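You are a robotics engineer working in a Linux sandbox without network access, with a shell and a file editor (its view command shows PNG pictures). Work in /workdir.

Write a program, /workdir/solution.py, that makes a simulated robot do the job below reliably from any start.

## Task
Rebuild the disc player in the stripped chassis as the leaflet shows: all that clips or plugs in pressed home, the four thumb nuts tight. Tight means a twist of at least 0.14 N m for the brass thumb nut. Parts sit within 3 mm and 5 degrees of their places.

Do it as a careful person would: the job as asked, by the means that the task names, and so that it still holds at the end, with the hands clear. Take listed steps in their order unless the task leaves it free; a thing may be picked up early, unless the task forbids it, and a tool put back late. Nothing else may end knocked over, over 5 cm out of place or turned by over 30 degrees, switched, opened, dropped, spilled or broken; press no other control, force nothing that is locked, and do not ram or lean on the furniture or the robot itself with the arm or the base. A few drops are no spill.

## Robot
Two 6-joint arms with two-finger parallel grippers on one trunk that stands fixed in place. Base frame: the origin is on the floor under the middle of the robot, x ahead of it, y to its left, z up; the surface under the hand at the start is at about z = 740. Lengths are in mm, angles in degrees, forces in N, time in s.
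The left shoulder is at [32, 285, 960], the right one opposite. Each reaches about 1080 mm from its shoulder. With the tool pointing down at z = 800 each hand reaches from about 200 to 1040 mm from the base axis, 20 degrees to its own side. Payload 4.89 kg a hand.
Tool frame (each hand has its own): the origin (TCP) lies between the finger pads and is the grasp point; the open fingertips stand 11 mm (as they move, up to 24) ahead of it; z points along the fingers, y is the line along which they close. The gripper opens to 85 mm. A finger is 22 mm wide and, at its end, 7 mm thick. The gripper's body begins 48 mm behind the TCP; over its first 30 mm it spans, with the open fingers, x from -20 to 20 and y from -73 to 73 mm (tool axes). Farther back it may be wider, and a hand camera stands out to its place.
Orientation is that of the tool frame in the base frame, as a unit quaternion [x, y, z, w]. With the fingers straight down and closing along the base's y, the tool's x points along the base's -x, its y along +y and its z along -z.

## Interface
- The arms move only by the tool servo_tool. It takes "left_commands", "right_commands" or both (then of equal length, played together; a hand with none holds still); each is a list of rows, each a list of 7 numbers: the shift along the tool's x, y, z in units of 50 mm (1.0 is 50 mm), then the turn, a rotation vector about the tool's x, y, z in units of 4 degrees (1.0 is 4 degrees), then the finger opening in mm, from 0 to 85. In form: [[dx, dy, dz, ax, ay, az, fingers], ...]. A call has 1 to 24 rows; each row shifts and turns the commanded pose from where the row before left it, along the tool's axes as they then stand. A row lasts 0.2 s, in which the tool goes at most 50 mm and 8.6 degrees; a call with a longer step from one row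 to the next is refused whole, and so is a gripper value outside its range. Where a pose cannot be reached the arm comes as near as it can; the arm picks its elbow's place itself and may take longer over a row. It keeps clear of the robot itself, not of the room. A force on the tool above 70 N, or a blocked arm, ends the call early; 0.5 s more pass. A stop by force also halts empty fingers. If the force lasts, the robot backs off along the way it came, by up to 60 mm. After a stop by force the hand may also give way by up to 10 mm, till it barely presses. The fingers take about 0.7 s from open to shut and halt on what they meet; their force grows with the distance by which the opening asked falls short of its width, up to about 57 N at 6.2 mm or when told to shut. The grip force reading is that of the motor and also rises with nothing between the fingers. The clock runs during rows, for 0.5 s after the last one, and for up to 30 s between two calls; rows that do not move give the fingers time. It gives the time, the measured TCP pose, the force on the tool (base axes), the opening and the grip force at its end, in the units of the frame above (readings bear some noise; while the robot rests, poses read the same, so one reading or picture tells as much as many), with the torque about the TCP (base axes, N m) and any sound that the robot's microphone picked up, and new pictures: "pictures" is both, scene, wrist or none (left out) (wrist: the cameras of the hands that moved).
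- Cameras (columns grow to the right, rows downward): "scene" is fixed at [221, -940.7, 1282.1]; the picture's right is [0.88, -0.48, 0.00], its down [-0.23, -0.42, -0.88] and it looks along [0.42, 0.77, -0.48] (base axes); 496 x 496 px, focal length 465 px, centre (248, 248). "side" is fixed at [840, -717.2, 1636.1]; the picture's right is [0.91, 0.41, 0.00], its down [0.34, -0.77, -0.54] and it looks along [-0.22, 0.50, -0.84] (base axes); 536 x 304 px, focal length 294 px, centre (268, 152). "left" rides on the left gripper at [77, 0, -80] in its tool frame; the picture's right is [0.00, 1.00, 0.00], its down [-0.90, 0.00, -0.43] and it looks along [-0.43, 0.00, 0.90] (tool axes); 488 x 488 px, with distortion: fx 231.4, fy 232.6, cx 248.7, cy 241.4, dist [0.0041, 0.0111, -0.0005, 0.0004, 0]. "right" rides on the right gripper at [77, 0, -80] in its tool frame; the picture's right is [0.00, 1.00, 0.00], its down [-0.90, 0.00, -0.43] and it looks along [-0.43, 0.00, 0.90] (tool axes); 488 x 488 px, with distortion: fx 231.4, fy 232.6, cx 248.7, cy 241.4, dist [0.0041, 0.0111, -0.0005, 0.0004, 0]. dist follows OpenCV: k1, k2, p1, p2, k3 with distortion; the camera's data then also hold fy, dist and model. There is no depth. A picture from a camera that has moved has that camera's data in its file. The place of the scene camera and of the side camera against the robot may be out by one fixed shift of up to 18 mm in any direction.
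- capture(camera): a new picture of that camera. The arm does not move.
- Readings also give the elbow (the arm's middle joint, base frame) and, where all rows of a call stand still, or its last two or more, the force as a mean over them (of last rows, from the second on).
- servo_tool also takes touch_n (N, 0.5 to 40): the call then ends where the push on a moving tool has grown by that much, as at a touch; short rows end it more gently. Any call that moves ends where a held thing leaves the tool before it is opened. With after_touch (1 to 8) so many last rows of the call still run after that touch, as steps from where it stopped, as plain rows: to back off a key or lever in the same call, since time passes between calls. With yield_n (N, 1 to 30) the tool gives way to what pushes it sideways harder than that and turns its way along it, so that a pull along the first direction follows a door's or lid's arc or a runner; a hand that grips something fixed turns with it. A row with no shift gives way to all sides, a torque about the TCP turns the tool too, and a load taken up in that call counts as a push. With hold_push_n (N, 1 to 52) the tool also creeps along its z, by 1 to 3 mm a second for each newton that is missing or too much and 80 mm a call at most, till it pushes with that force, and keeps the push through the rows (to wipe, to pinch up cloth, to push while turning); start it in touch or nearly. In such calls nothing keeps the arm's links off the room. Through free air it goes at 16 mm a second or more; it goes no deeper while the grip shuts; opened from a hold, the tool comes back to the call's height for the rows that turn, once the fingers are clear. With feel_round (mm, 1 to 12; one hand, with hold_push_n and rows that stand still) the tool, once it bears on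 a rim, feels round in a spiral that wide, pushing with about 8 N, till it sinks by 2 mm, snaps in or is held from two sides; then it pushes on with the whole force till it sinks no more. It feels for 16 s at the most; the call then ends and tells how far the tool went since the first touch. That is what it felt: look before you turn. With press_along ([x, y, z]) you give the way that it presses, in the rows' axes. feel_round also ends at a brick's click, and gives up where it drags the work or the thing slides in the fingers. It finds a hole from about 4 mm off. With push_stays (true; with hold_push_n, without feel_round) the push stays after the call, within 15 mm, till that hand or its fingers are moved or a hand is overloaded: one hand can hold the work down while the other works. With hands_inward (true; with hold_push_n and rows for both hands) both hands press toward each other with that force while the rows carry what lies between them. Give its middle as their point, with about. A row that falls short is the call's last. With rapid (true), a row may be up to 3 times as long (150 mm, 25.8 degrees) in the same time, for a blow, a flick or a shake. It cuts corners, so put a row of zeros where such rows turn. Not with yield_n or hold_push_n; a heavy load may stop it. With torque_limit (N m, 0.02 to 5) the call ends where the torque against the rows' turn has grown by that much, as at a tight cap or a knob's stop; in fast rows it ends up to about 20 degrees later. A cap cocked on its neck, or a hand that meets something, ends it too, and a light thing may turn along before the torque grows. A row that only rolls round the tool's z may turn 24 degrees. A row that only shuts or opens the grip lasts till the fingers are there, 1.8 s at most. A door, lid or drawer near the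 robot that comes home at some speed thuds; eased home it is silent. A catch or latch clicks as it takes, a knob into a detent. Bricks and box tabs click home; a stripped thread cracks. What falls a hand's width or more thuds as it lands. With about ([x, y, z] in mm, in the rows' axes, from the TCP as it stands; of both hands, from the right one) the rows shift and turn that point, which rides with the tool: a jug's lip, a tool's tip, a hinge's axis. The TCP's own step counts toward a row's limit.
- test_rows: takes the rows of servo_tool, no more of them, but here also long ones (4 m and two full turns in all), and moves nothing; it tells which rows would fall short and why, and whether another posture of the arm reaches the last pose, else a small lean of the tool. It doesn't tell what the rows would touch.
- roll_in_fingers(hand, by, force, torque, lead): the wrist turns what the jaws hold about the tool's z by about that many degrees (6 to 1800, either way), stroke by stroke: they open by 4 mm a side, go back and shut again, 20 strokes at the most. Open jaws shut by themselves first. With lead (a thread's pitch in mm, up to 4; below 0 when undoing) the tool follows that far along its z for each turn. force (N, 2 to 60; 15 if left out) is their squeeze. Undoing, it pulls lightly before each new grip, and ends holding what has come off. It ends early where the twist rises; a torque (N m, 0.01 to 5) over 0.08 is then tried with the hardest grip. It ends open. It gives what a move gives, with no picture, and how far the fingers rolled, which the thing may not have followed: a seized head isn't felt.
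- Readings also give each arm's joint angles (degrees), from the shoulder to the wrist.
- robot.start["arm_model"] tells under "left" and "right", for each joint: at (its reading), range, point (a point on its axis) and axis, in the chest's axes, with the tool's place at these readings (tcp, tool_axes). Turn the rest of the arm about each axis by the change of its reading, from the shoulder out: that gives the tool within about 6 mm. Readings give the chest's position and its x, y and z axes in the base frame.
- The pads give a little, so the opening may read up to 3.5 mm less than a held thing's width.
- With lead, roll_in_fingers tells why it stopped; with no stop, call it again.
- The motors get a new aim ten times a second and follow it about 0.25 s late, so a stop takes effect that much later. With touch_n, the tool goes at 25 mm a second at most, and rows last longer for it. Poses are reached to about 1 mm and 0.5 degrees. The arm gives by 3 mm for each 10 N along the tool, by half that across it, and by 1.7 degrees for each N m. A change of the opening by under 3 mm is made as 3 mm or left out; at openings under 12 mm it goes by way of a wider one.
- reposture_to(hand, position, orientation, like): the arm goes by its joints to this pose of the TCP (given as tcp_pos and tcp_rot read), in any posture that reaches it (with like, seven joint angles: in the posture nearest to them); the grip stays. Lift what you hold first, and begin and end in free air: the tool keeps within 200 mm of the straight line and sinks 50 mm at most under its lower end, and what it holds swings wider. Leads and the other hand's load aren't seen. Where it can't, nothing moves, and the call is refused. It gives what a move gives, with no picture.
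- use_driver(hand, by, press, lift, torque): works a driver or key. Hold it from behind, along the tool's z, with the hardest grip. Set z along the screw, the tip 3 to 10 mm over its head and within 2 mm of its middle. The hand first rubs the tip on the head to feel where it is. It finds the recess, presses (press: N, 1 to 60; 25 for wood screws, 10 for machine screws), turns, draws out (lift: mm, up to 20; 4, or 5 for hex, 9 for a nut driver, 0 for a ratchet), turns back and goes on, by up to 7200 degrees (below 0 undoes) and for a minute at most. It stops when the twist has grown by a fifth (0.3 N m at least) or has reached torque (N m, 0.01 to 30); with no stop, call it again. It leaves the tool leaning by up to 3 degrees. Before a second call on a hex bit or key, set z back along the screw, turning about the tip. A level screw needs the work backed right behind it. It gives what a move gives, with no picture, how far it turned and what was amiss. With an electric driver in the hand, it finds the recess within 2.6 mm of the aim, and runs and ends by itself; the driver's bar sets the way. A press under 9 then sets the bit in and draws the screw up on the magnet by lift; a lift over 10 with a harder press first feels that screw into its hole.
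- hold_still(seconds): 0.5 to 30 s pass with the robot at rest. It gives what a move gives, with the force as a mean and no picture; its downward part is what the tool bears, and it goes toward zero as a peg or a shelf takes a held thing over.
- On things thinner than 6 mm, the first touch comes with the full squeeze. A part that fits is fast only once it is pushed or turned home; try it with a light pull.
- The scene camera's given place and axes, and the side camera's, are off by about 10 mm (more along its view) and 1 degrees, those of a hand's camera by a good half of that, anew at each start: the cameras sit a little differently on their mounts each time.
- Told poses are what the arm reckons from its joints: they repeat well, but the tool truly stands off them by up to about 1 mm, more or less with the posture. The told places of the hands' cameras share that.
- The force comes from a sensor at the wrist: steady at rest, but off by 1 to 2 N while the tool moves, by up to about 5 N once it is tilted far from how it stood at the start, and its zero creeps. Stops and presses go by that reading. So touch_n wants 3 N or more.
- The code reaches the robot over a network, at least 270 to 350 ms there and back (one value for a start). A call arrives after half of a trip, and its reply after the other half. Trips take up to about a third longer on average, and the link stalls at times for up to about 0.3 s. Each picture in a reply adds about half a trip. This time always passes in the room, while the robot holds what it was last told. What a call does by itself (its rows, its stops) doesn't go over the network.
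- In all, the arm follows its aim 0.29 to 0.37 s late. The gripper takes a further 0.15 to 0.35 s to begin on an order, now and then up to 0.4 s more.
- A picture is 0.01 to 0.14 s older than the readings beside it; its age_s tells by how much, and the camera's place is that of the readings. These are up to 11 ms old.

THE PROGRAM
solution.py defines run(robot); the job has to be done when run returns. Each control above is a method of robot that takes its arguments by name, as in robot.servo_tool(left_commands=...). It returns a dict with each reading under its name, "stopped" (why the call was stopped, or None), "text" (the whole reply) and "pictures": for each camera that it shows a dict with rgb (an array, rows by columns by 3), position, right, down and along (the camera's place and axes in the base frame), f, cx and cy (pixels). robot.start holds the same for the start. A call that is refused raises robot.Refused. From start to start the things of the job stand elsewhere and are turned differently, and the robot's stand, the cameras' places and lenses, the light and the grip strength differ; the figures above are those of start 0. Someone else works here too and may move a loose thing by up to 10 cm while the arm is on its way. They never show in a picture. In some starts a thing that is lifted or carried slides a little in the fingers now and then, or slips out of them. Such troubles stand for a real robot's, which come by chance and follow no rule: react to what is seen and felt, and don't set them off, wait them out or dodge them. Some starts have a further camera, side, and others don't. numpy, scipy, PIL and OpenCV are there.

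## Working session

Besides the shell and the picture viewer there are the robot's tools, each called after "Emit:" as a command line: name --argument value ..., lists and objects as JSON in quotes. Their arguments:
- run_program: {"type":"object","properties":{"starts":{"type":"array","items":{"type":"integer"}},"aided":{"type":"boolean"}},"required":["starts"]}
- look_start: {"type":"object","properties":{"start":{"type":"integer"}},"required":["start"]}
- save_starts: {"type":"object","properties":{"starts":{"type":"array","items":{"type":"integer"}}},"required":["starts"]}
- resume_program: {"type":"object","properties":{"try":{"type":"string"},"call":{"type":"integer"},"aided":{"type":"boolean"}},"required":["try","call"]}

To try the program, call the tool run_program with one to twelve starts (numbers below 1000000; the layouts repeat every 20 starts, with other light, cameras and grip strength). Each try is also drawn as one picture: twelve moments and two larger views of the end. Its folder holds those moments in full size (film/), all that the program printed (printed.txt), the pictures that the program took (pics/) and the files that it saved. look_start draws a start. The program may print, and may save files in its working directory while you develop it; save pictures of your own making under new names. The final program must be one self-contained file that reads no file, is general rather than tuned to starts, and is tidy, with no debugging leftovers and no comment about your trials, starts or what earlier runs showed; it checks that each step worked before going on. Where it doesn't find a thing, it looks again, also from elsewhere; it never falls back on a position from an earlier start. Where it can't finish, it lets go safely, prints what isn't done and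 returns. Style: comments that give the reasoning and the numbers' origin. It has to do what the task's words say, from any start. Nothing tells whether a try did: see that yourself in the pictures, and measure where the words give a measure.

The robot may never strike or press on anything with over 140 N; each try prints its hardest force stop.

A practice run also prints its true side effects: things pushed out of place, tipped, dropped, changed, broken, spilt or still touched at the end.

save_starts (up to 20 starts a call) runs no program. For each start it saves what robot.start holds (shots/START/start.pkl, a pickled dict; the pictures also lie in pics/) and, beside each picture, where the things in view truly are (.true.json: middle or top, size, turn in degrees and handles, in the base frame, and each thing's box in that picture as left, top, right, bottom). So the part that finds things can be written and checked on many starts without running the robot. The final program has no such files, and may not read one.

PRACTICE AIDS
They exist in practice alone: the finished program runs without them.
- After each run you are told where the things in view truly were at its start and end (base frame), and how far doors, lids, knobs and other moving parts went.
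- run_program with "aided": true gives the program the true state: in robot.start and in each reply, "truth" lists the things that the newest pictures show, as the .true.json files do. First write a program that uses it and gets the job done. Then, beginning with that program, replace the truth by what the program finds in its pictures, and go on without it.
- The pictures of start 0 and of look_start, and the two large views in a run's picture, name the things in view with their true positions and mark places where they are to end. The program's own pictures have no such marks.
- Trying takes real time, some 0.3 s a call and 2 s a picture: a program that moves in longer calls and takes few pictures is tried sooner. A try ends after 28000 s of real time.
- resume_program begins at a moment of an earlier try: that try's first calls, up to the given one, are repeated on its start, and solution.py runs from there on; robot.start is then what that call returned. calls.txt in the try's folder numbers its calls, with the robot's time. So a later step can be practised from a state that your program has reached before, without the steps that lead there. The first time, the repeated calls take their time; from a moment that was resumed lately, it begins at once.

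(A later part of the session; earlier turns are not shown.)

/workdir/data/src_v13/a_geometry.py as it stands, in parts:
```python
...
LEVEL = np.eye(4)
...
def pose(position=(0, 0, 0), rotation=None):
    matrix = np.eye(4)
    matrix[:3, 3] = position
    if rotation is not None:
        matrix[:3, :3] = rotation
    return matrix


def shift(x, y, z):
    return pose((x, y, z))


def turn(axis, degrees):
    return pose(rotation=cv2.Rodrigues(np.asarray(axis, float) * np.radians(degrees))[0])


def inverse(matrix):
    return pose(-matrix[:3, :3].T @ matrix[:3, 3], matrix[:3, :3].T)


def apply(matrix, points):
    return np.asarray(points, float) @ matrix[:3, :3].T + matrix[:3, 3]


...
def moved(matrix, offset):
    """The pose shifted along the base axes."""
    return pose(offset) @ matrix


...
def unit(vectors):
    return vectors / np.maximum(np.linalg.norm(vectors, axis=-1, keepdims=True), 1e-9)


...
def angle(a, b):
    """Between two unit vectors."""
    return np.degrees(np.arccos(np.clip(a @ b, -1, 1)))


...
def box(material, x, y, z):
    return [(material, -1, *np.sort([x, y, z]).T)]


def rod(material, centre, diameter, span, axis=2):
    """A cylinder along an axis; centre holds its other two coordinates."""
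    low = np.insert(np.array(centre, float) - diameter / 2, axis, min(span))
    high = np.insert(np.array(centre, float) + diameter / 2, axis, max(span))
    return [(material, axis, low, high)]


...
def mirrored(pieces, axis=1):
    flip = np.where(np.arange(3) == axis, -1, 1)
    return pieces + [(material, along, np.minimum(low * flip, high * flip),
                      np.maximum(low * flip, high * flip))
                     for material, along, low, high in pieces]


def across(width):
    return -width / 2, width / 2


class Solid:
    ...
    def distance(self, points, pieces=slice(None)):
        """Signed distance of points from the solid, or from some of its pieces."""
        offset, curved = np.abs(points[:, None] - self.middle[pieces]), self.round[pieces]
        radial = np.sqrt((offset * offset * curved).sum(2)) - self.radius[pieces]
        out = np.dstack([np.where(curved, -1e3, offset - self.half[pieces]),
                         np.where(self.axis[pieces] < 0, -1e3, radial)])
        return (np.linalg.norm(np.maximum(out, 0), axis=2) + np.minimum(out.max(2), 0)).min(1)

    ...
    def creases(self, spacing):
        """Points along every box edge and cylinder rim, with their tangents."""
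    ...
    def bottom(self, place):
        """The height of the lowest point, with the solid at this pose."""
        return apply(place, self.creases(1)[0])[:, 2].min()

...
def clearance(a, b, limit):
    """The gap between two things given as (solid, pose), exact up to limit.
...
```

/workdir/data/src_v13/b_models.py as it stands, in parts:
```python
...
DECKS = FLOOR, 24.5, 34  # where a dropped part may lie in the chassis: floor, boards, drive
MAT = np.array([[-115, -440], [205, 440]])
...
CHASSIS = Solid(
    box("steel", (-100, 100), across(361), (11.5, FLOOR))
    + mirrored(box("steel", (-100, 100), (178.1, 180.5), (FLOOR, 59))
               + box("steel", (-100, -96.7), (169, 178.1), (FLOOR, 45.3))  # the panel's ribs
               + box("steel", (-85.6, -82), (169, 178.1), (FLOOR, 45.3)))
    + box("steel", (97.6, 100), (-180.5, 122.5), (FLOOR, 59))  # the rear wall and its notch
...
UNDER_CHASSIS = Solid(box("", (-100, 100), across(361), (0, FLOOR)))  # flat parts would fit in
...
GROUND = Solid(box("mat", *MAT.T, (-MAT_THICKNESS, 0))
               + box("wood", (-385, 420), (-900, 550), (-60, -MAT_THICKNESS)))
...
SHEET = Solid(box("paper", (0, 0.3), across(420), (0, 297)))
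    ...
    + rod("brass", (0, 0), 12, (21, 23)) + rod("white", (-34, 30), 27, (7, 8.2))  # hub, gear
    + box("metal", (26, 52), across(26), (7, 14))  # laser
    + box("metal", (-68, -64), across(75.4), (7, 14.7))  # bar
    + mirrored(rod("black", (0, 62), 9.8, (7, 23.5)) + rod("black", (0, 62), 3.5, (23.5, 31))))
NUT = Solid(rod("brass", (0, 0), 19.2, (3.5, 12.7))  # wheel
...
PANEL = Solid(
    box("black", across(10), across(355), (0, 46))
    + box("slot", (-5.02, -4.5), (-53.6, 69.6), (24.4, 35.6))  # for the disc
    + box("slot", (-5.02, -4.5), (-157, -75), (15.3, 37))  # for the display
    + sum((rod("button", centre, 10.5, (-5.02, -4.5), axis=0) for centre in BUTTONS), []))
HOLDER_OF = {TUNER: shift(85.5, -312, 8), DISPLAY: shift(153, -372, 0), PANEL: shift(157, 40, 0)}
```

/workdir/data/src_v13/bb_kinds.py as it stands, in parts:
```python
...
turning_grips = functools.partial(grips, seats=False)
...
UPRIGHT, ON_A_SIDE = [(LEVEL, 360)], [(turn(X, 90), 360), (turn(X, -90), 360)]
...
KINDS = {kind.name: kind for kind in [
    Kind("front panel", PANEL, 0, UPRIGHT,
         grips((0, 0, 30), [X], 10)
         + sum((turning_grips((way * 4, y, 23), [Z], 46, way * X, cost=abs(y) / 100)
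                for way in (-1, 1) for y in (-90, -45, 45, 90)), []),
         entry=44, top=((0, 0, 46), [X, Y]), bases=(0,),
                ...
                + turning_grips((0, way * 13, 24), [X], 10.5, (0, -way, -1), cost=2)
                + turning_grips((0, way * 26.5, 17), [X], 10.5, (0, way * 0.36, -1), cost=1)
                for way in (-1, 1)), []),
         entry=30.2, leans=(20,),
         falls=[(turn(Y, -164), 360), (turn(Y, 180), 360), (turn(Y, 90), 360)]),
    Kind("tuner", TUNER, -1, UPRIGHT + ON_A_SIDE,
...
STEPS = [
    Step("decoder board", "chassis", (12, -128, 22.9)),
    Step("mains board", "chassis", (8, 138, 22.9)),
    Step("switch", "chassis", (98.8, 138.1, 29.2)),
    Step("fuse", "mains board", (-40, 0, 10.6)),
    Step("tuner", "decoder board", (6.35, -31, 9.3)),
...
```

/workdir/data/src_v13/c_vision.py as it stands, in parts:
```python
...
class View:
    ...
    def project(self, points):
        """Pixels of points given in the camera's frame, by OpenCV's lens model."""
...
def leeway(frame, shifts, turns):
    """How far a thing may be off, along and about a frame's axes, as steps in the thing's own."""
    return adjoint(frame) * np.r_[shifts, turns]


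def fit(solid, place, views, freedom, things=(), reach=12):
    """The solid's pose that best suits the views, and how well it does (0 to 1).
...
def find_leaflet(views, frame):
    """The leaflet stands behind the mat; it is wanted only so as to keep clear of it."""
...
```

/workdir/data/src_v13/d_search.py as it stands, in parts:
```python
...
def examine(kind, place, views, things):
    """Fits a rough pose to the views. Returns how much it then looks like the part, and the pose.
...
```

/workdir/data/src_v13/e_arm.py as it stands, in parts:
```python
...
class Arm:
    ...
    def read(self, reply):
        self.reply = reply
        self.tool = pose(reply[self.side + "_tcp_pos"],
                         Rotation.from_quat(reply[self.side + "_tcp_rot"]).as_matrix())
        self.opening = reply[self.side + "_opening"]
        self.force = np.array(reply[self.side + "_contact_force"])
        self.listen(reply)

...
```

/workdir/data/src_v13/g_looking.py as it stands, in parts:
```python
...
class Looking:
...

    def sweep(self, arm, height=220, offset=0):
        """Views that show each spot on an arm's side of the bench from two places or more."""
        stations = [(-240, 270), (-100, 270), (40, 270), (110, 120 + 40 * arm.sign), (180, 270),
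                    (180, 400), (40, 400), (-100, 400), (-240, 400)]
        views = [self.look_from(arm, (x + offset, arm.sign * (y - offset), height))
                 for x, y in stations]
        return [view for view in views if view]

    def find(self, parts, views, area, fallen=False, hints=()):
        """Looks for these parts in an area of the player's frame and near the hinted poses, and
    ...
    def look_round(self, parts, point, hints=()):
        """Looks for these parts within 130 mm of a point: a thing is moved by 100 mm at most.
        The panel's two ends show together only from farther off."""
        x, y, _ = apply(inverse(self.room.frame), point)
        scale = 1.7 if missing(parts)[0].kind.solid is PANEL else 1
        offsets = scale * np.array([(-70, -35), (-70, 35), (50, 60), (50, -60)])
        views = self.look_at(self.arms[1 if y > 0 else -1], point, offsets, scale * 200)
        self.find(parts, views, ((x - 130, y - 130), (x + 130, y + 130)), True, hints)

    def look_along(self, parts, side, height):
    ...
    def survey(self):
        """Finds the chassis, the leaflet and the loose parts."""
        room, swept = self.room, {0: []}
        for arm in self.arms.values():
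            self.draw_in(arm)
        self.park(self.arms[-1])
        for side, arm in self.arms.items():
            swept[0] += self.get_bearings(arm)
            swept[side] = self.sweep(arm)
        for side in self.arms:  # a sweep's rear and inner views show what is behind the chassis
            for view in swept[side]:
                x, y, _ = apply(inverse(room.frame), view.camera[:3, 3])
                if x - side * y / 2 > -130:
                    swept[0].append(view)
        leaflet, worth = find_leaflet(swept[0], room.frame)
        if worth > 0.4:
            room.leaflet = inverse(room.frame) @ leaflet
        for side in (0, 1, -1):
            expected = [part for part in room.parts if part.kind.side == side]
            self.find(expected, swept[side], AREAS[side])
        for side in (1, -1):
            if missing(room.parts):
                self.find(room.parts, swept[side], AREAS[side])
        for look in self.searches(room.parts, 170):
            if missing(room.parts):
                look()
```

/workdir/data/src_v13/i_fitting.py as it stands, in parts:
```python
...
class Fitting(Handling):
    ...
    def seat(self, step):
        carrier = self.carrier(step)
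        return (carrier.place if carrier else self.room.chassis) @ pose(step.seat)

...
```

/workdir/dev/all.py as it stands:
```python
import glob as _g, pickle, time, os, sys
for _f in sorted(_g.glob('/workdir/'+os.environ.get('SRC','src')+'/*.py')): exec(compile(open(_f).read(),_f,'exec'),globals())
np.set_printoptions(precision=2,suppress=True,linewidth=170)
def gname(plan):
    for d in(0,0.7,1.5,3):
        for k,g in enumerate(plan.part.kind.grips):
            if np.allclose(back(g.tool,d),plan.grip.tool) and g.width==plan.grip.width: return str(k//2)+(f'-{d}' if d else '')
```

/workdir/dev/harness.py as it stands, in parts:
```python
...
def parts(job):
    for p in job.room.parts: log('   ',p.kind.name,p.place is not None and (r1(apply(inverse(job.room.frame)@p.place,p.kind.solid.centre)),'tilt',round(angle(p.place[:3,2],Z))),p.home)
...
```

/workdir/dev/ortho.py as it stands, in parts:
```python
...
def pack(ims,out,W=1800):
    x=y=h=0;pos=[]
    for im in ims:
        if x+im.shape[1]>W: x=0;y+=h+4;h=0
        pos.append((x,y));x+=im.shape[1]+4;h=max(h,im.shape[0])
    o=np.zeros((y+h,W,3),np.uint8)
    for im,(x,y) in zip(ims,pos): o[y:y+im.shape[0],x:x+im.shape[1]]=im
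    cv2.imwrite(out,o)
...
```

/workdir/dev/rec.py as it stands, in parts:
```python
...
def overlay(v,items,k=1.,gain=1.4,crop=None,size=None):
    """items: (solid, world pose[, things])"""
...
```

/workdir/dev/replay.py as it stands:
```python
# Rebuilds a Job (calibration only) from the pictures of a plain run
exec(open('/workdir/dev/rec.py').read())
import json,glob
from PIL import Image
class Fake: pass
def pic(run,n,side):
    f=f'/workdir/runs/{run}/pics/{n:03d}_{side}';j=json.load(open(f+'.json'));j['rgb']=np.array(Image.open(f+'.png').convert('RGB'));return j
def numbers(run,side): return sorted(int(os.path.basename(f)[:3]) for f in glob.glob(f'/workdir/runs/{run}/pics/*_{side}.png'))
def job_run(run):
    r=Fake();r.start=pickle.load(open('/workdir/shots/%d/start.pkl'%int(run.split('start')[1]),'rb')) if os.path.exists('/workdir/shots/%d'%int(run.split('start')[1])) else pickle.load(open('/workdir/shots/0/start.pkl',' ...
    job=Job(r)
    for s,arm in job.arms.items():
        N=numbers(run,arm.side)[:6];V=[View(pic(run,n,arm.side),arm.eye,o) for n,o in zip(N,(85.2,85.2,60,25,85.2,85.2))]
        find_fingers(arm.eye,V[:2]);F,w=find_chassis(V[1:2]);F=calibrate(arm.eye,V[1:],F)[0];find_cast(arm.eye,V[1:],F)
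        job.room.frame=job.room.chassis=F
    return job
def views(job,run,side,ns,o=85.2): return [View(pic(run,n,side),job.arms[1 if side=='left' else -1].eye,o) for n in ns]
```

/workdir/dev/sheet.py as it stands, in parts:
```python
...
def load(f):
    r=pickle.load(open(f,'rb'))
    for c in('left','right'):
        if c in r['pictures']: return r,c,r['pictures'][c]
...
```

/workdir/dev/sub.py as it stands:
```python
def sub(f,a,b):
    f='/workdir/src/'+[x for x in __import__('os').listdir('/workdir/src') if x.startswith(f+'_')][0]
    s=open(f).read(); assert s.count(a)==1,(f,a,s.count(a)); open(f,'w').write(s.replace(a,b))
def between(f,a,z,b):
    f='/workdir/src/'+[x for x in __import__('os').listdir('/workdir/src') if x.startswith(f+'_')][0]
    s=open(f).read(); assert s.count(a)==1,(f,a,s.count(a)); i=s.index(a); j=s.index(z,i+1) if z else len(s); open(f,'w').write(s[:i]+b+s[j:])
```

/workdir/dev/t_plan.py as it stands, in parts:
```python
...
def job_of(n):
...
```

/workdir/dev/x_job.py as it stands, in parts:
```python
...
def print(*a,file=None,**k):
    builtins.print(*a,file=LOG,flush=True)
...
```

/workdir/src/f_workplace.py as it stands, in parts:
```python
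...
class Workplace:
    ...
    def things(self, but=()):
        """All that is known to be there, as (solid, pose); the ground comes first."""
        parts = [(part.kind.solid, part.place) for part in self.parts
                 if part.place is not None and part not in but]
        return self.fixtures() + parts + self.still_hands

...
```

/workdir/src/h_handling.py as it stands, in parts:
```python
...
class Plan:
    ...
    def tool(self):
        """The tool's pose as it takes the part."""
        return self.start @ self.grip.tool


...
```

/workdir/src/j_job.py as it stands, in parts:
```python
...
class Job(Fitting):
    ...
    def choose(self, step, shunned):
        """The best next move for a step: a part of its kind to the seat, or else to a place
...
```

View /workdir/view/a.png

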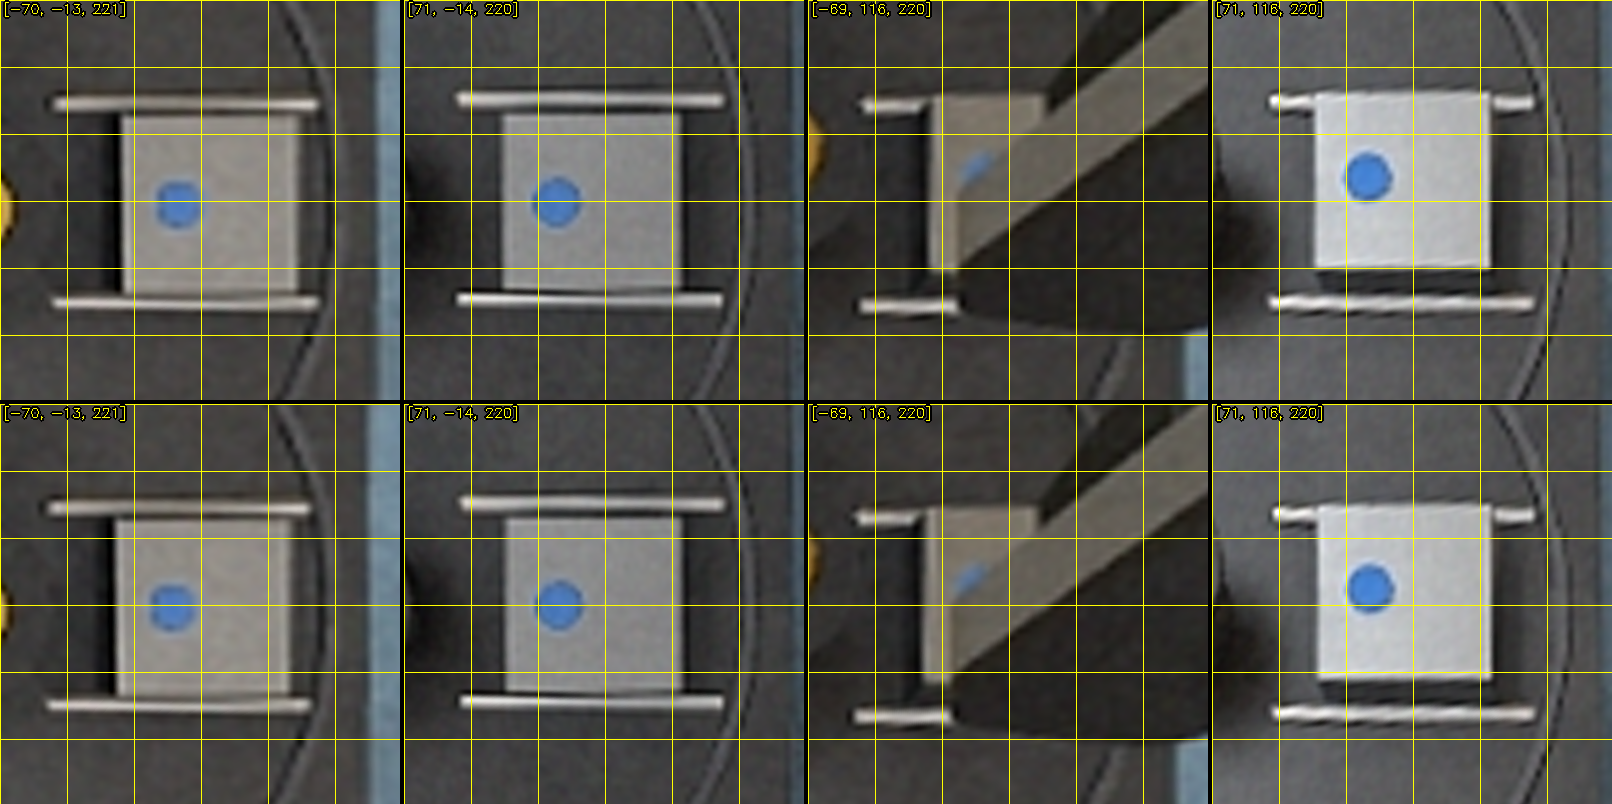

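```bash
cd /workdir && grep -n "def find_leaflet" -A14 src/c_vision.py; grep -n "def fit(" -A45 src/c_vision.py; python3 -c "
import pickle,numpy as np
d=pickle.load(open('data/leaf.pkl','rb'))
for k,v in d.items(): print(k,v[:3,3].round(1),np.degrees(np.arctan2(v[0,2],v[2,2])).round(1),np.degrees(np.arctan2(-v[0,1],v[1,1])).round(1))
"
cat > /tmp/t236b.py <<'E'
exec(open('/workdir/dev/replay.py').read())
run='067_start236';job=job_run(run);room=job.room
F,lf,P=pickle.load(open('/tmp/p236.pkl','rb'))
V=views(job,run,'left',[104,105,115,116,117,118]);ims=[]
for v in V:
    c=v.project(apply(inverse(v.camera)@F,np.array([[222,210,-5.]])))[0]
    im=overlay(v,[(SHEET,F@lf),(GROUND,F)],k=5)[::-1,::-1];x,y=(c*5).astype(int);ims.append(np.ascontiguousarray(im[max(y-290,0):y+290,max(x-290,0):x+290][::-1,::-1]))
pack(ims)
E
python3 /tmp/t236b.py
```

```text
291:def find_leaflet(views, frame):
292-    """The leaflet stands behind the mat; it is wanted only so as to keep clear of it."""
293-    tries, freedom = [], leeway(LEVEL, (5, 7, 2), (0.1, 1, 0.5))
294-    for x, y in itertools.product((215, 235), (0, -25, 25)):
295-        place = frame @ shift(x, y, -3) @ turn(Y, 30)
296-        for reach in (20, 8):
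297-            place, worth = fit(SHEET, place, views, freedom, [(CHASSIS, frame)], reach)
298-        tries.append((place, worth))
299-        if worth > 0.5:
300-            break
301-    return max(tries, key=second)
212:def fit(solid, place, views, freedom, things=(), reach=12):
213-    """The solid's pose that best suits the views, and how well it does (0 to 1).
214-
215-    freedom is a leeway() round place; reach is how many pixels off the first guess may be."""
216-    total, sets = np.zeros(6), []
217-    for reach, width in [(reach, None)] * (reach > 5) + [(5, 2.0), (4, 1.2), (4, 0.8)]:
218-        sets = list(filter(len, (view.edges(solid, place, things, reach) for view in views)))
219-        if sum(map(len, sets)) < 12:
220-            return place, 0.0
221-        slopes = [edges.slope @ freedom for edges in sets]
222-        if width:
223-            step = refine_step(sets, slopes, -total, width)
224-        else:
225-            step = best_step(sets, slopes, -total)
226-        total, place = total + step, place @ twist(freedom @ step)
227-    return place, worth_of(sets, slopes, step)
228-
229-
230-def find_fingers(eye, views):
231-    """A first correction of the camera's seat, which may be out by 20 mm along its view."""
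232-    tries = []
233-    for along in (0, -9, 9, -18, 18):
234-        eye.mount = shift(0, 0, along)
235-        tries.append((calibrate(eye, views)[1], eye.mount))
236-    _, eye.mount = max(tries, key=first)
237-
238-
239-def calibrate(eye, views, frame=None):
240-    """Corrects the camera's seat by its own fingers and, if its pose is roughly given, by the
241-    chassis. Returns the chassis's pose and the fit's worth.
242-
243-    The fingers fix where the camera sits, and the chassis from several sides how it is turned."""
244-    freedom = np.diag([5, 5, 5] + [0.05 if frame is None else 0.5] * 3 + [3, 3, 2, 0.02, 0.02, 0.6])
245-    total = np.zeros(12)
246-    rough = [(28, None), (10, None)] if frame is None else [(10, None)]
247-    for reach, width in rough + [(5, 2.0), (4, 1.2), (4, 0.8), (4, 0.8)]:
248-        sets, slopes = [], []
249-        for view in views:
250-            place = inverse(eye.on_tool)
251-            seen = [(Edges(view, pads(view.opening), place, [], reach, 1), place, 0)]
252-            if frame is not None:
253-                place = inverse(view.camera) @ frame
254-                seen.append((view.edges(CHASSIS, frame, (), reach), place, 1))
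255-            for edges, place, moves in seen:
256-                if len(edges):
257-                    by_camera = -edges.slope @ adjoint(inverse(place))
20 [221.4  10.2  -4.4] 28.9 -0.4
21 [218.7  -0.7  -4.3] 29.6 -0.3
22 [219.2   0.7  -4.1] 29.1 -0.0
23 [218.1  -1.1  -4.1] 30.5 -0.2
24 [218.8  -0.9  -4.2] 28.8 -0.2
25 [218.6  -0.   -5.4] 29.9 0.1
26 [225.7  -9.8  -4. ] 29.0 0.5
27 [217.4  -1.5  -3.1] 29.3 0.0
28 [218.5   0.4  -4.2] 30.2 -0.1
29 [227.9   3.7  -4.7] 29.8 0.1
30 [222.9   9.9  -4.6] 31.2 -0.5
31 [218.5  -1.   -3.2] 29.7 -0.4
32 [218.2   0.   -3.8] 29.7 0.0
33 [223.  -23.1  -4.8] 30.4 -0.3
34 [223.4  26.5  -5. ] 29.5 -0.6
35 [ 2.188e+02 -1.000e-01 -4.300e+00] 30.7 -0.1
36 [217.8  -1.2  -2.4] 29.3 -0.2
37 [218.7  -0.4  -3.8] 29.4 -0.1
38 [227.2  -0.7  -5.1] 29.7 -0.5
39 [219.4  -0.   -5.3] 29.5 -0.1
```

View /workdir/view/a.png

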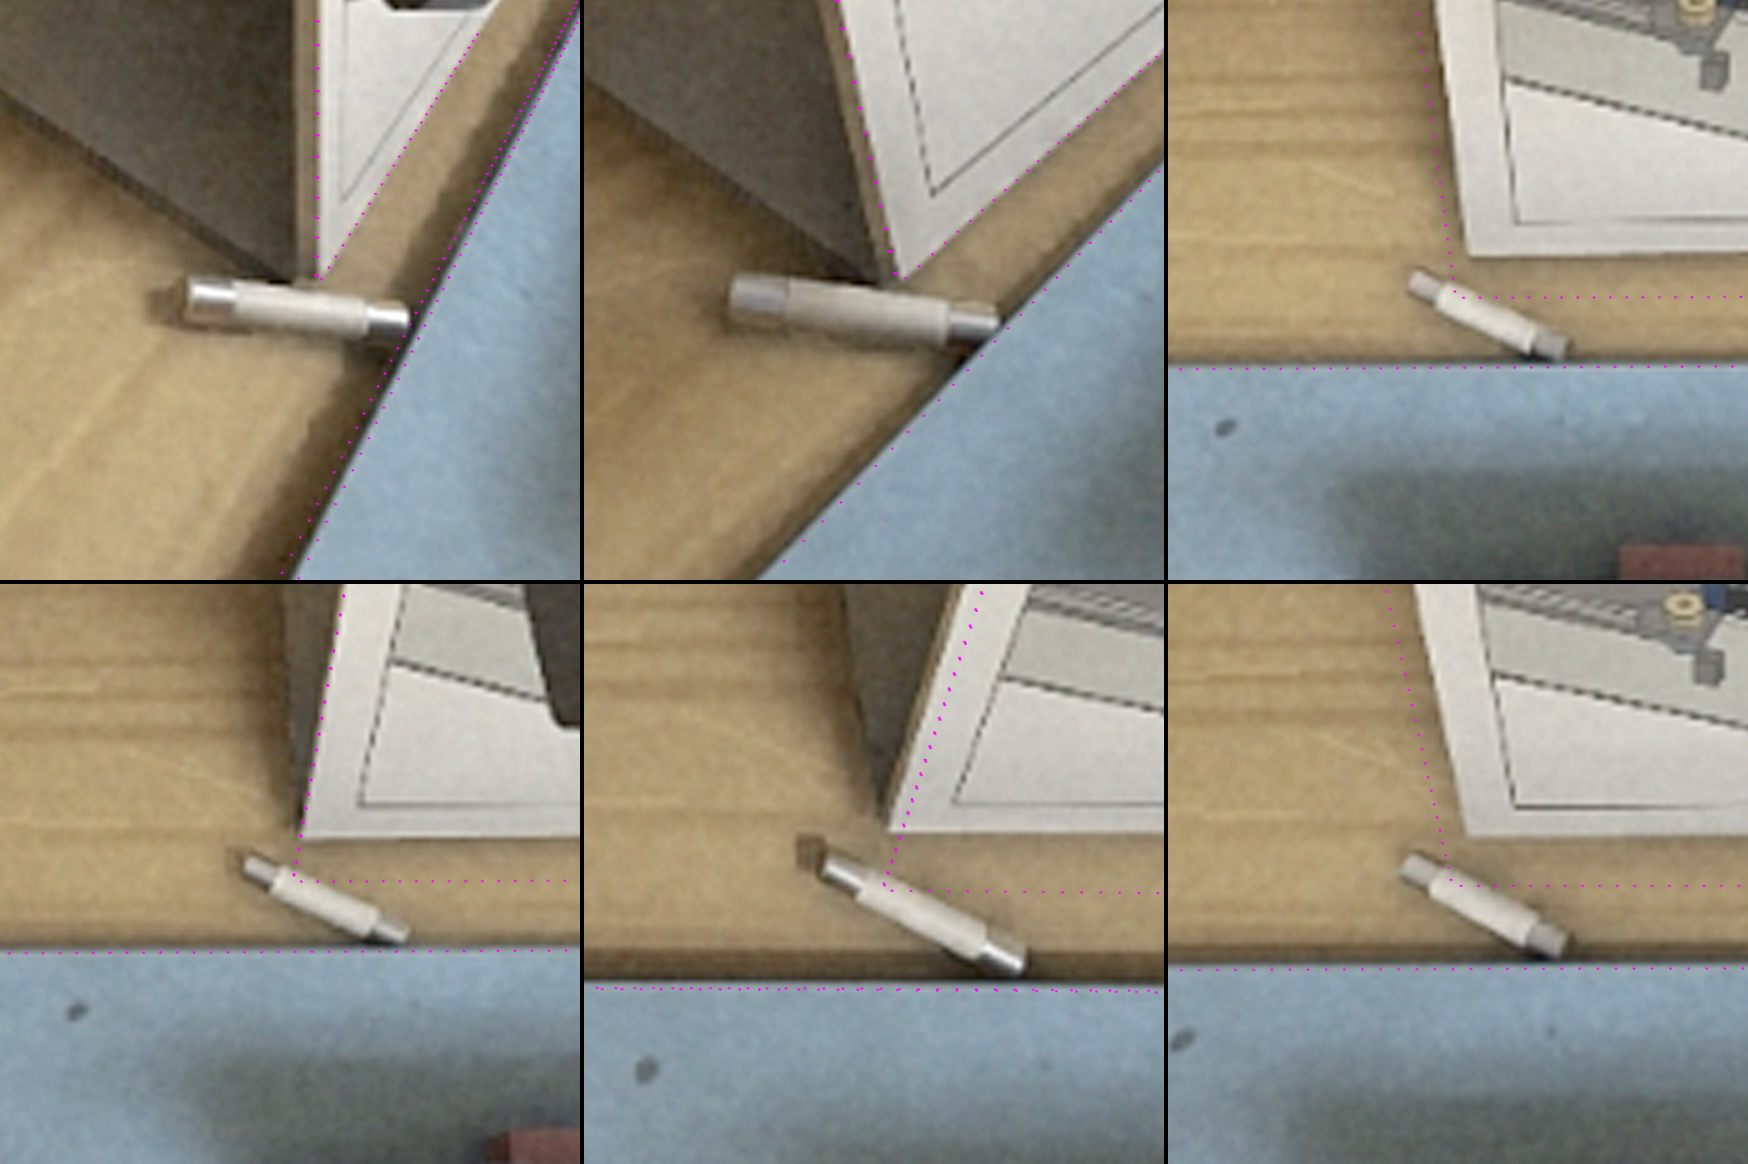

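```bash
cd /workdir && cat > /tmp/e1.py <<'E'
exec(open('dev/sub.py').read())
sub('b','''    + box("metal", (26, 52), across(26), (7, 14))  # laser
''','''    + box("metal", (26, 52), across(26), (7, 14))  # laser
    + mirrored(rod("metal", (15, 8.6), 2.4, (18, 58), axis=0))  # its rails
''')
sub('c','''def find_leaflet(views, frame):
    """The leaflet stands behind the mat; it is wanted only so as to keep clear of it."""
    tries, freedom = [], leeway(LEVEL, (5, 7, 2), (0.1, 1, 0.5))
    for x, y in itertools.product((215, 235), (0, -25, 25)):
        place = frame @ shift(x, y, -3) @ turn(Y, 30)
        for reach in (20, 8):
            place, worth = fit(SHEET, place, views, freedom, [(CHASSIS, frame)], reach)
''','''def find_leaflet(views, guesses, things):
    """The leaflet stands behind the mat; it is wanted only so as to keep clear of it."""
    tries, freedom = [], leeway(LEVEL, (5, 7, 2), (0.1, 1, 0.5))
    for place in guesses:
        for reach in (20, 8):
            place, worth = fit(SHEET, place, views, freedom, things, reach)
''')
sub('g','''    def sweep(self, arm,''','''    def see_leaflet(self, views, offsets):
        """Finds the leaflet near its last known place, or at one of these level offsets from it."""
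        room = self.room
        guesses = [room.frame @ shift(x, y, 0) @ room.leaflet for x, y in offsets]
        hiders = [each for each in room.things() if each[0] in (CHASSIS, PANEL)]
        place, worth = find_leaflet(views, guesses, hiders)
        if worth > 0.4:
            room.leaflet = inverse(room.frame) @ place

    def sweep(self, arm,''')
sub('g','''        leaflet, worth = find_leaflet(swept[0], room.frame)
        if worth > 0.4:
            room.leaflet = inverse(room.frame) @ leaflet
''','''        self.see_leaflet(swept[0], itertools.product((-5, 15), (0, -25, 25)))
''')
sub('g','''        """Looks for these parts within 130 mm of a point: a thing is moved by 100 mm at most.
        The panel's two ends show together only from farther off."""''','''        """Looks for these parts within 160 mm of a point: a thing is moved by 100 mm at most, but
        may roll on. The panel's two ends show together only from farther off."""''')
sub('g','''        self.find(parts, views, ((x - 130, y - 130), (x + 130, y + 130)), True, hints)
''','''        if x > MAT[1, 0] - 30 and abs(y) < 270:  # the hand may have nudged the leaflet's stand
            self.see_leaflet(views, [(0, 0), (10, 0)])
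        self.find(parts, views, ((x - 160, y - 160), (x + 160, y + 160)), True, hints)
''')
E
python3 /tmp/e1.py
cat > /tmp/t236c.py <<'E'
exec(open('/workdir/dev/replay.py').read())
import time
run='067_start236';job=job_run(run);room=job.room
F,lf,P=pickle.load(open('/tmp/p236.pkl','rb'));room.leaflet=lf
part=room.parts[3]
for i in range(3): room.parts[i].place=job.seat(STEPS[i]);room.parts[i].home=True
room.parts[17].place=room.frame@shift(157,40,0)
def sl(): v=room.leaflet;print(v[:3,3].round(1),np.degrees(np.arctan2(v[0,2],v[2,2])).round(1),np.degrees(np.arctan2(-v[0,1],v[1,1])).round(1),apply(v,(0,210,0)).round(1))
sl()
for ns in ([115,116,117,118],[119,121,122,123],[149,150,151,152]):
    room.leaflet=lf
    V=views(job,run,'left',ns)
    print([round(find_leaflet(V,[F@shift(x,0,0)@lf],[(PANEL,room.parts[17].place)])[1],2) for x in (0,10)])
    job.see_leaflet(V,[(0,0),(10,0)]);sl()
    part.place=P[0];t=time.time();pl=job.choose(STEPS[3],[]);print(pl and (pl.cost,pl.goal.kind,pl.goal.cost,np.round(pl.grip.tool[:3,3],1), np.round(pl.tool[:3,2],2),(pl.goal.place-pl.start)[:3,3].round()),time.time()-t)
E
cat > /tmp/t224b.py <<'E'
exec(open('/workdir/dev/replay.py').read())
import time
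run='067_start224';job=job_run(run);room=job.room
room.parts[10].place=pickle.load(open('/tmp/p224.pkl','rb'))[1]
for i in range(3): room.parts[i].place=job.seat(STEPS[i]);room.parts[i].home=True
part=room.parts[3];V=views(job,run,'left',[127,128,129,130])
x,y,_=apply(inverse(room.frame),(735,325,750))
for r in (130,160):
    part.place=None;t=time.time();job.find([part],V,((x-r,y-r),(x+r,y+r)),True);print(r,part.place is not None and part.place[:3,3].round(),time.time()-t)
for s in (1,-1):
  for z in (8.6,10):
    rail=room.parts[10].place@shift(38,s*15,z)@turn(Z,90);print(examine(part.kind,rail,V,room.things(but=[part])[1:])[0])
E
(python3 /tmp/t236c.py > /tmp/o1.txt 2>&1 & python3 /tmp/t224b.py > /tmp/o2.txt 2>&1; wait); cat /tmp/o1.txt /tmp/o2.txt
```

```text
[218.4  -0.5  -2.3] 30.0 -0.1 [218.9 209.5  -2.3]
[np.float64(0.84), np.float64(0.84)]
[229.3  -2.4  -3. ] 29.8 0.5 [227.4 207.6  -2.7]
(np.float64(63.722622951190296), 'shove', 0, array([ 10.7, -19.4,  26.6]), array([ 0., -0., -1.]), array([35., 61.,  0.])) 9.94688081741333
[np.float64(0.8), np.float64(0.8)]
[228.7  -2.3  -2.1] 30.2 0.5 [227.  207.7  -1.7]
(np.float64(62.99221116377583), 'shove', 0, array([ 10.7, -19.4,  26.6]), array([ 0., -0., -1.]), array([35., 61.,  0.])) 7.969176292419434
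[np.float64(0.81), np.float64(0.81)]
[229.   -2.6  -3. ] 29.8 0.5 [227.3 207.4  -2.5]
(np.float64(63.538268913808686), 'shove', 0, array([ 10.7, -19.4,  26.6]), array([ 0., -0., -1.]), array([35., 61.,  0.])) 7.65759539604187
130 False 7.0372326374053955
160 [586. 294. 749.] 1.917731761932373
0.028440230174146378
0.0483174129137473
0.14030130227468046
0.17724500861298617
```

```bash
cd /workdir && cat > /tmp/stable.py <<'E'
exec(open('/workdir/dev/all.py').read())
from scipy.spatial import ConvexHull
rng=np.random.default_rng(0);out={}
for name,K in KINDS.items():
    S=K.solid
    if K.spin is not None: continue
    P=S.creases(1.5)[0]
    q=S.centre+S.size*rng.uniform(-.5,.5,(60000,3));com=q[S.distance(q)<=0].mean(0)
    H=ConvexHull(P);P=P[H.vertices]-com
    # roll downhill in potential from random directions
    U=unit(rng.normal(size=(600,3)))
    for s in np.geomspace(.03,.002,400):
        T=unit(U+s*rng.normal(size=U.shape));h=lambda u:-(u@P.T).min(1)
        b=h(T)<h(U);U[b]=T[b]
    G=[]
    for u in U:
        for g in G:
            if angle(u,g[0])<6: g[1]+=1;break
        else: G.append([u,1])
    G=[g for g in sorted(G,key=lambda g:-g[1]) if g[1]>=12];out[name]=G
    print(name,com.round(1))
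    for u,n in G: print('   ',u.round(2),round(n/6),'%  nearest known',round(min(min(angle(u,r[2,:3]),*(angle(u,(r@t)[2,:3]) for t in K.twins),999) for r,_ in (*K.rests,*K.falls))))
pickle.dump(out,open('/tmp/stable.pkl','wb'))
E
python3 /tmp/stable.py
```

```text
front panel [ 0.  -0.8 22.9]
    [ 1.   -0.    0.06] 13 %  nearest known 3
    [-1.  0.  0.] 10 %  nearest known 0
    [-0.97 -0.   -0.26] 4 %  nearest known 15
    [-0.25  0.    0.97] 4 %  nearest known 14
    [ 0.38 -0.    0.92] 4 %  nearest known 23
    [-0.22  0.   -0.98] 3 %  nearest known 77
    [ 0.07 -0.   -1.  ] 3 %  nearest known 86
    [ 0.68  0.   -0.73] 3 %  nearest known 47
    [-0.98  0.    0.19] 3 %  nearest known 11
    [ 0.48  0.   -0.88] 3 %  nearest known 61
    [-0.88 -0.    0.48] 3 %  nearest known 29
    [ 0.87  0.   -0.49] 3 %  nearest known 30
    [-0.  0.  1.] 3 %  nearest known 0
    [ 0.99  0.   -0.15] 3 %  nearest known 8
    [ 0.94  0.   -0.34] 2 %  nearest known 20
    [-0.43  0.   -0.9 ] 2 %  nearest known 65
    [0.77 0.   0.64] 2 %  nearest known 40
    [ 0.98 -0.    0.2 ] 2 %  nearest known 12
    [ 0.15 -0.    0.99] 2 %  nearest known 8
    [-0.72  0.    0.7 ] 2 %  nearest known 44
    [-0.93 -0.   -0.36] 2 %  nearest known 21
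    [-0.55  0.    0.83] 2 %  nearest known 33
    [ 0.91 -0.    0.41] 2 %  nearest known 24
drive [0.4 0.1 4.7]
    [0. 0. 1.] 33 %  nearest known 0
    [ 0.3  -0.   -0.95] 20 %  nearest known 162
    [-0.32  0.   -0.95] 16 %  nearest known 161
    [-0.09 -0.   -1.  ] 4 %  nearest known 175
    [ 0.   -1.   -0.07] 3 %  nearest known 94
    [ 0.11 -0.   -0.99] 3 %  nearest known 174
decoder board [14.  -0.4  6. ]
    [-0. -0.  1.] 32 %  nearest known 0
    [-0.22  0.   -0.98] 29 %  nearest known 167
    [-0.01  0.52 -0.86] 5 %  nearest known 149
    [ 0.04 -0.48 -0.88] 2 %  nearest known 151
mains board [ 7.4 -0.1  9. ]
    [-0. -0. -1.] 30 %  nearest known 180
    [-0. -0.  1.] 25 %  nearest known 0
    [ 0.    0.78 -0.63] 10 %  nearest known 129
    [-0.   -0.78 -0.63] 9 %  nearest known 129
display [-3.1 -0.  20.7]
    [-1. -0. -0.] 24 %  nearest known 0
    [ 1. -0.  0.] 21 %  nearest known 0
    [0.95 0.   0.32] 4 %  nearest known 18
    [ 0.85 -0.    0.53] 4 %  nearest known 32
    [ 0.56 -0.   -0.83] 3 %  nearest known 56
    [ 0.46 -0.   -0.89] 3 %  nearest known 62
    [-0.97  0.    0.26] 2 %  nearest known 15
    [-0.68  0.   -0.73] 2 %  nearest known 47
    [0.39 0.   0.92] 2 %  nearest known 23
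    [-0.98  0.   -0.22] 2 %  nearest known 13
clamp bridge [-0.1  0.4  4.7]
    [ 0. -0. -1.] 38 %  nearest known 180
    [-0.  0.  1.] 12 %  nearest known 0
    [ 0.7  -0.    0.72] 9 %  nearest known 44
    [-0.68  0.    0.73] 9 %  nearest known 43
    [-1.   -0.05  0.  ] 7 %  nearest known 90
    [1.   0.05 0.  ] 6 %  nearest known 90
    [-0.16  0.    0.99] 3 %  nearest known 9
    [0.44 0.   0.9 ] 3 %  nearest known 26
    [-0.52  0.    0.86] 3 %  nearest known 31
    [0.56 0.   0.83] 2 %  nearest known 34
    [ 0.26 -0.    0.97] 2 %  nearest known 15
cooler [-0.  -0.1  7.3]
    [ 0. -0.  1.] 25 %  nearest known 0
    [-0.  0. -1.] 15 %  nearest known 0
    [-1.  0. -0.] 15 %  nearest known 0
    [ 1. -0.  0.] 13 %  nearest known 0
    [ 0.    0.83 -0.55] 8 %  nearest known 57
    [ 0.   -0.83 -0.55] 8 %  nearest known 57
switch [-5.2 -0.  13. ]
    [-1.  0.  0.] 22 %  nearest known 0
    [-0. -0.  1.] 14 %  nearest known 0
    [ 0.28 -0.   -0.96] 13 %  nearest known 0
    [0.44 0.9  0.  ] 10 %  nearest known 26
    [1. 0. 0.] 10 %  nearest known 0
    [ 0.44 -0.9  -0.  ] 10 %  nearest known 26
    [ 0.01  0.   -1.  ] 6 %  nearest known 1
tuner [ 0.7  0.  13. ]
    [-0.  1. -0.] 31 %  nearest known 0
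    [ 0. -1. -0.] 29 %  nearest known 0
    [ 0. -0. -1.] 10 %  nearest known 0
    [ 1. -0. -0.] 4 %  nearest known 0
    [-0.   -0.95  0.33] 3 %  nearest known 19
    [-0.    0.95  0.31] 3 %  nearest known 18
    [-0.77 -0.    0.64] 3 %  nearest known 50
    [-0.    0.99  0.16] 2 %  nearest known 9
```

```bash
cd /workdir && cat > /tmp/e2.py <<'E'
exec(open('dev/sub.py').read())
sub('bb','''                + turning_grips((0, way * 26.5, 17), [X], 10.5, (0, way * 0.36, -1), cost=1)
''','''                + turning_grips((0, way * 26.5, 17), [X], 10.5, (0, way * 0.36, -1), cost=1)
                + turning_grips((0, way * 3, 13.9), [Z], 27.8, -way * Y, cost=1)
                + turning_grips((-6, way * 3, 13.9), [Z], 27.8, (-1, -way, 0), cost=1)
''')
sub('bb','''         falls=[(turn(Y, -164), 360), (turn(Y, 180), 360), (turn(Y, 90), 360)]),''',
'''         falls=[(turn(Y, roll), 360) for roll in (-164, 180, 90)]
         + [(turn(Y, -26) @ side, 360) for side, _ in ON_A_SIDE]),''')
E
python3 /tmp/e2.py
cat > dev/t_any.py <<'E'
# random drops on the way from a part's place to its seat: is there a chain of plans to the seat?
import sys;A=sys.argv[1:];sys.argv=sys.argv[:1]
exec(open('/workdir/dev/t_plan.py').read())
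def case(seed,ks):
    rng=np.random.default_rng(seed);n=20+rng.integers(20);k=ks[seed%len(ks)];job=job_of(n);R=job.room
    for i in range(k): R.parts[i].place=job.seat(STEPS[i]);R.parts[i].home=True
    part=R.parts[k];K=part.kind;S=K.solid;rests=[*K.rests,*K.falls];j=rng.integers(len(rests))
    if j==0 and S in HOLDER_OF: j=1
    a,b=part.place[:3,3],job.seat(STEPS[k])[:3,3];things=R.things([part])+[(UNDER_CHASSIS,R.chassis)]
    for _ in range(3000):
        c=a+(b-a)*rng.choice([0,1,rng.uniform(),rng.uniform()])+rng.normal(size=3)*40
        p=pose(c)@turn(Z,rng.uniform(0,360))@rests[j][0]@pose(-S.centre)
        for base in (-8,0)+DECKS:
            q=moved(p,Z*(R.frame[2,3]+base-S.bottom(p)))
            if min(clearance((S,moved(q,.8*Z)),t,1) for t in things)>=0.2:
                foot=np.r_[apply(q,S.centre)[:2],S.bottom(q)]
                if min(t[0].distance(apply(inverse(t[1]),foot[None]))[0] for t in things)<1: part.place=q;return job,k,j,n
                break
def chain(job,k):
    part=job.room.parts[k];o=[];sh=[]
    for _ in range(7):
        plan=job.choose(STEPS[k],sh)
        o.append(plan and f'{plan.arm.side[0]}{plan.goal.kind[:2]}{plan.goal.cost or ""}')
        if not plan or plan.goal.kind in('seat','hand'): return bool(plan),o
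        if plan.goal.cost: sh.append(plan.tool)
        part.place=plan.goal.place
    return False,o
if A:
    ks=eval(A[0]);t00=time.time()
    for seed in eval(A[1]):
        if time.time()-t00>float(A[2]): break
        job,k,j,n=case(seed,ks);part=job.room.parts[k];L=inverse(job.room.frame)@part.place;t=time.time()
        ok,o=chain(job,k)
        print('ok  ' if ok else 'FAIL',seed,n,part.kind.name,j,apply(L,part.kind.solid.centre).round().astype(int).tolist(),o,f'{time.time()-t:.0f}s',flush=True)
E
export OMP_NUM_THREADS=1 OPENBLAS_NUM_THREADS=1
(python3 dev/t_any.py "[2,3,4,5,9,14,2]" "range(0,1000)" 200 > /tmp/o1.txt 2>&1 & python3 dev/t_any.py "[2,3,4,5,9,14,2]" "range(1000,2000)" 200 > /tmp/o2.txt 2>&1; wait); cat /tmp/o1.txt /tmp/o2.txt | awk '{print $1,$4}' | sort | uniq -c;  grep -h -v "^ok" /tmp/o1.txt /tmp/o2.txt
```

```text
      1 FAIL damper
      1 FAIL fuse
      3 FAIL switch
      2 FAIL tuner
     18 ok cooler
     17 ok damper
     18 ok fuse
     36 ok switch
     18 ok thumb
     17 ok tuner
FAIL 6 28 switch 4 [101, 495, 5] [None] 20s
FAIL 7 38 switch 5 [240, 400, 6] [None] 2s
FAIL 11 22 damper 0 [35, 144, 21] [None] 45s
FAIL 56 27 switch 6 [220, 472, 5] [None] 13s
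FAIL 1017 39 tuner 4 [34, -339, 25] ['rsh', 'rsh', 'rsh', 'rsh', 'rsh', 'rsh', 'rsh'] 6s
FAIL 1037 27 fuse 0 [44, 124, 18] [None] 71s
FAIL 1045 34 tuner 4 [-10, -358, 25] ['rsh', 'rsh', 'rsh', 'rsh', 'lsh', 'lsh', 'lsh'] 9s
```

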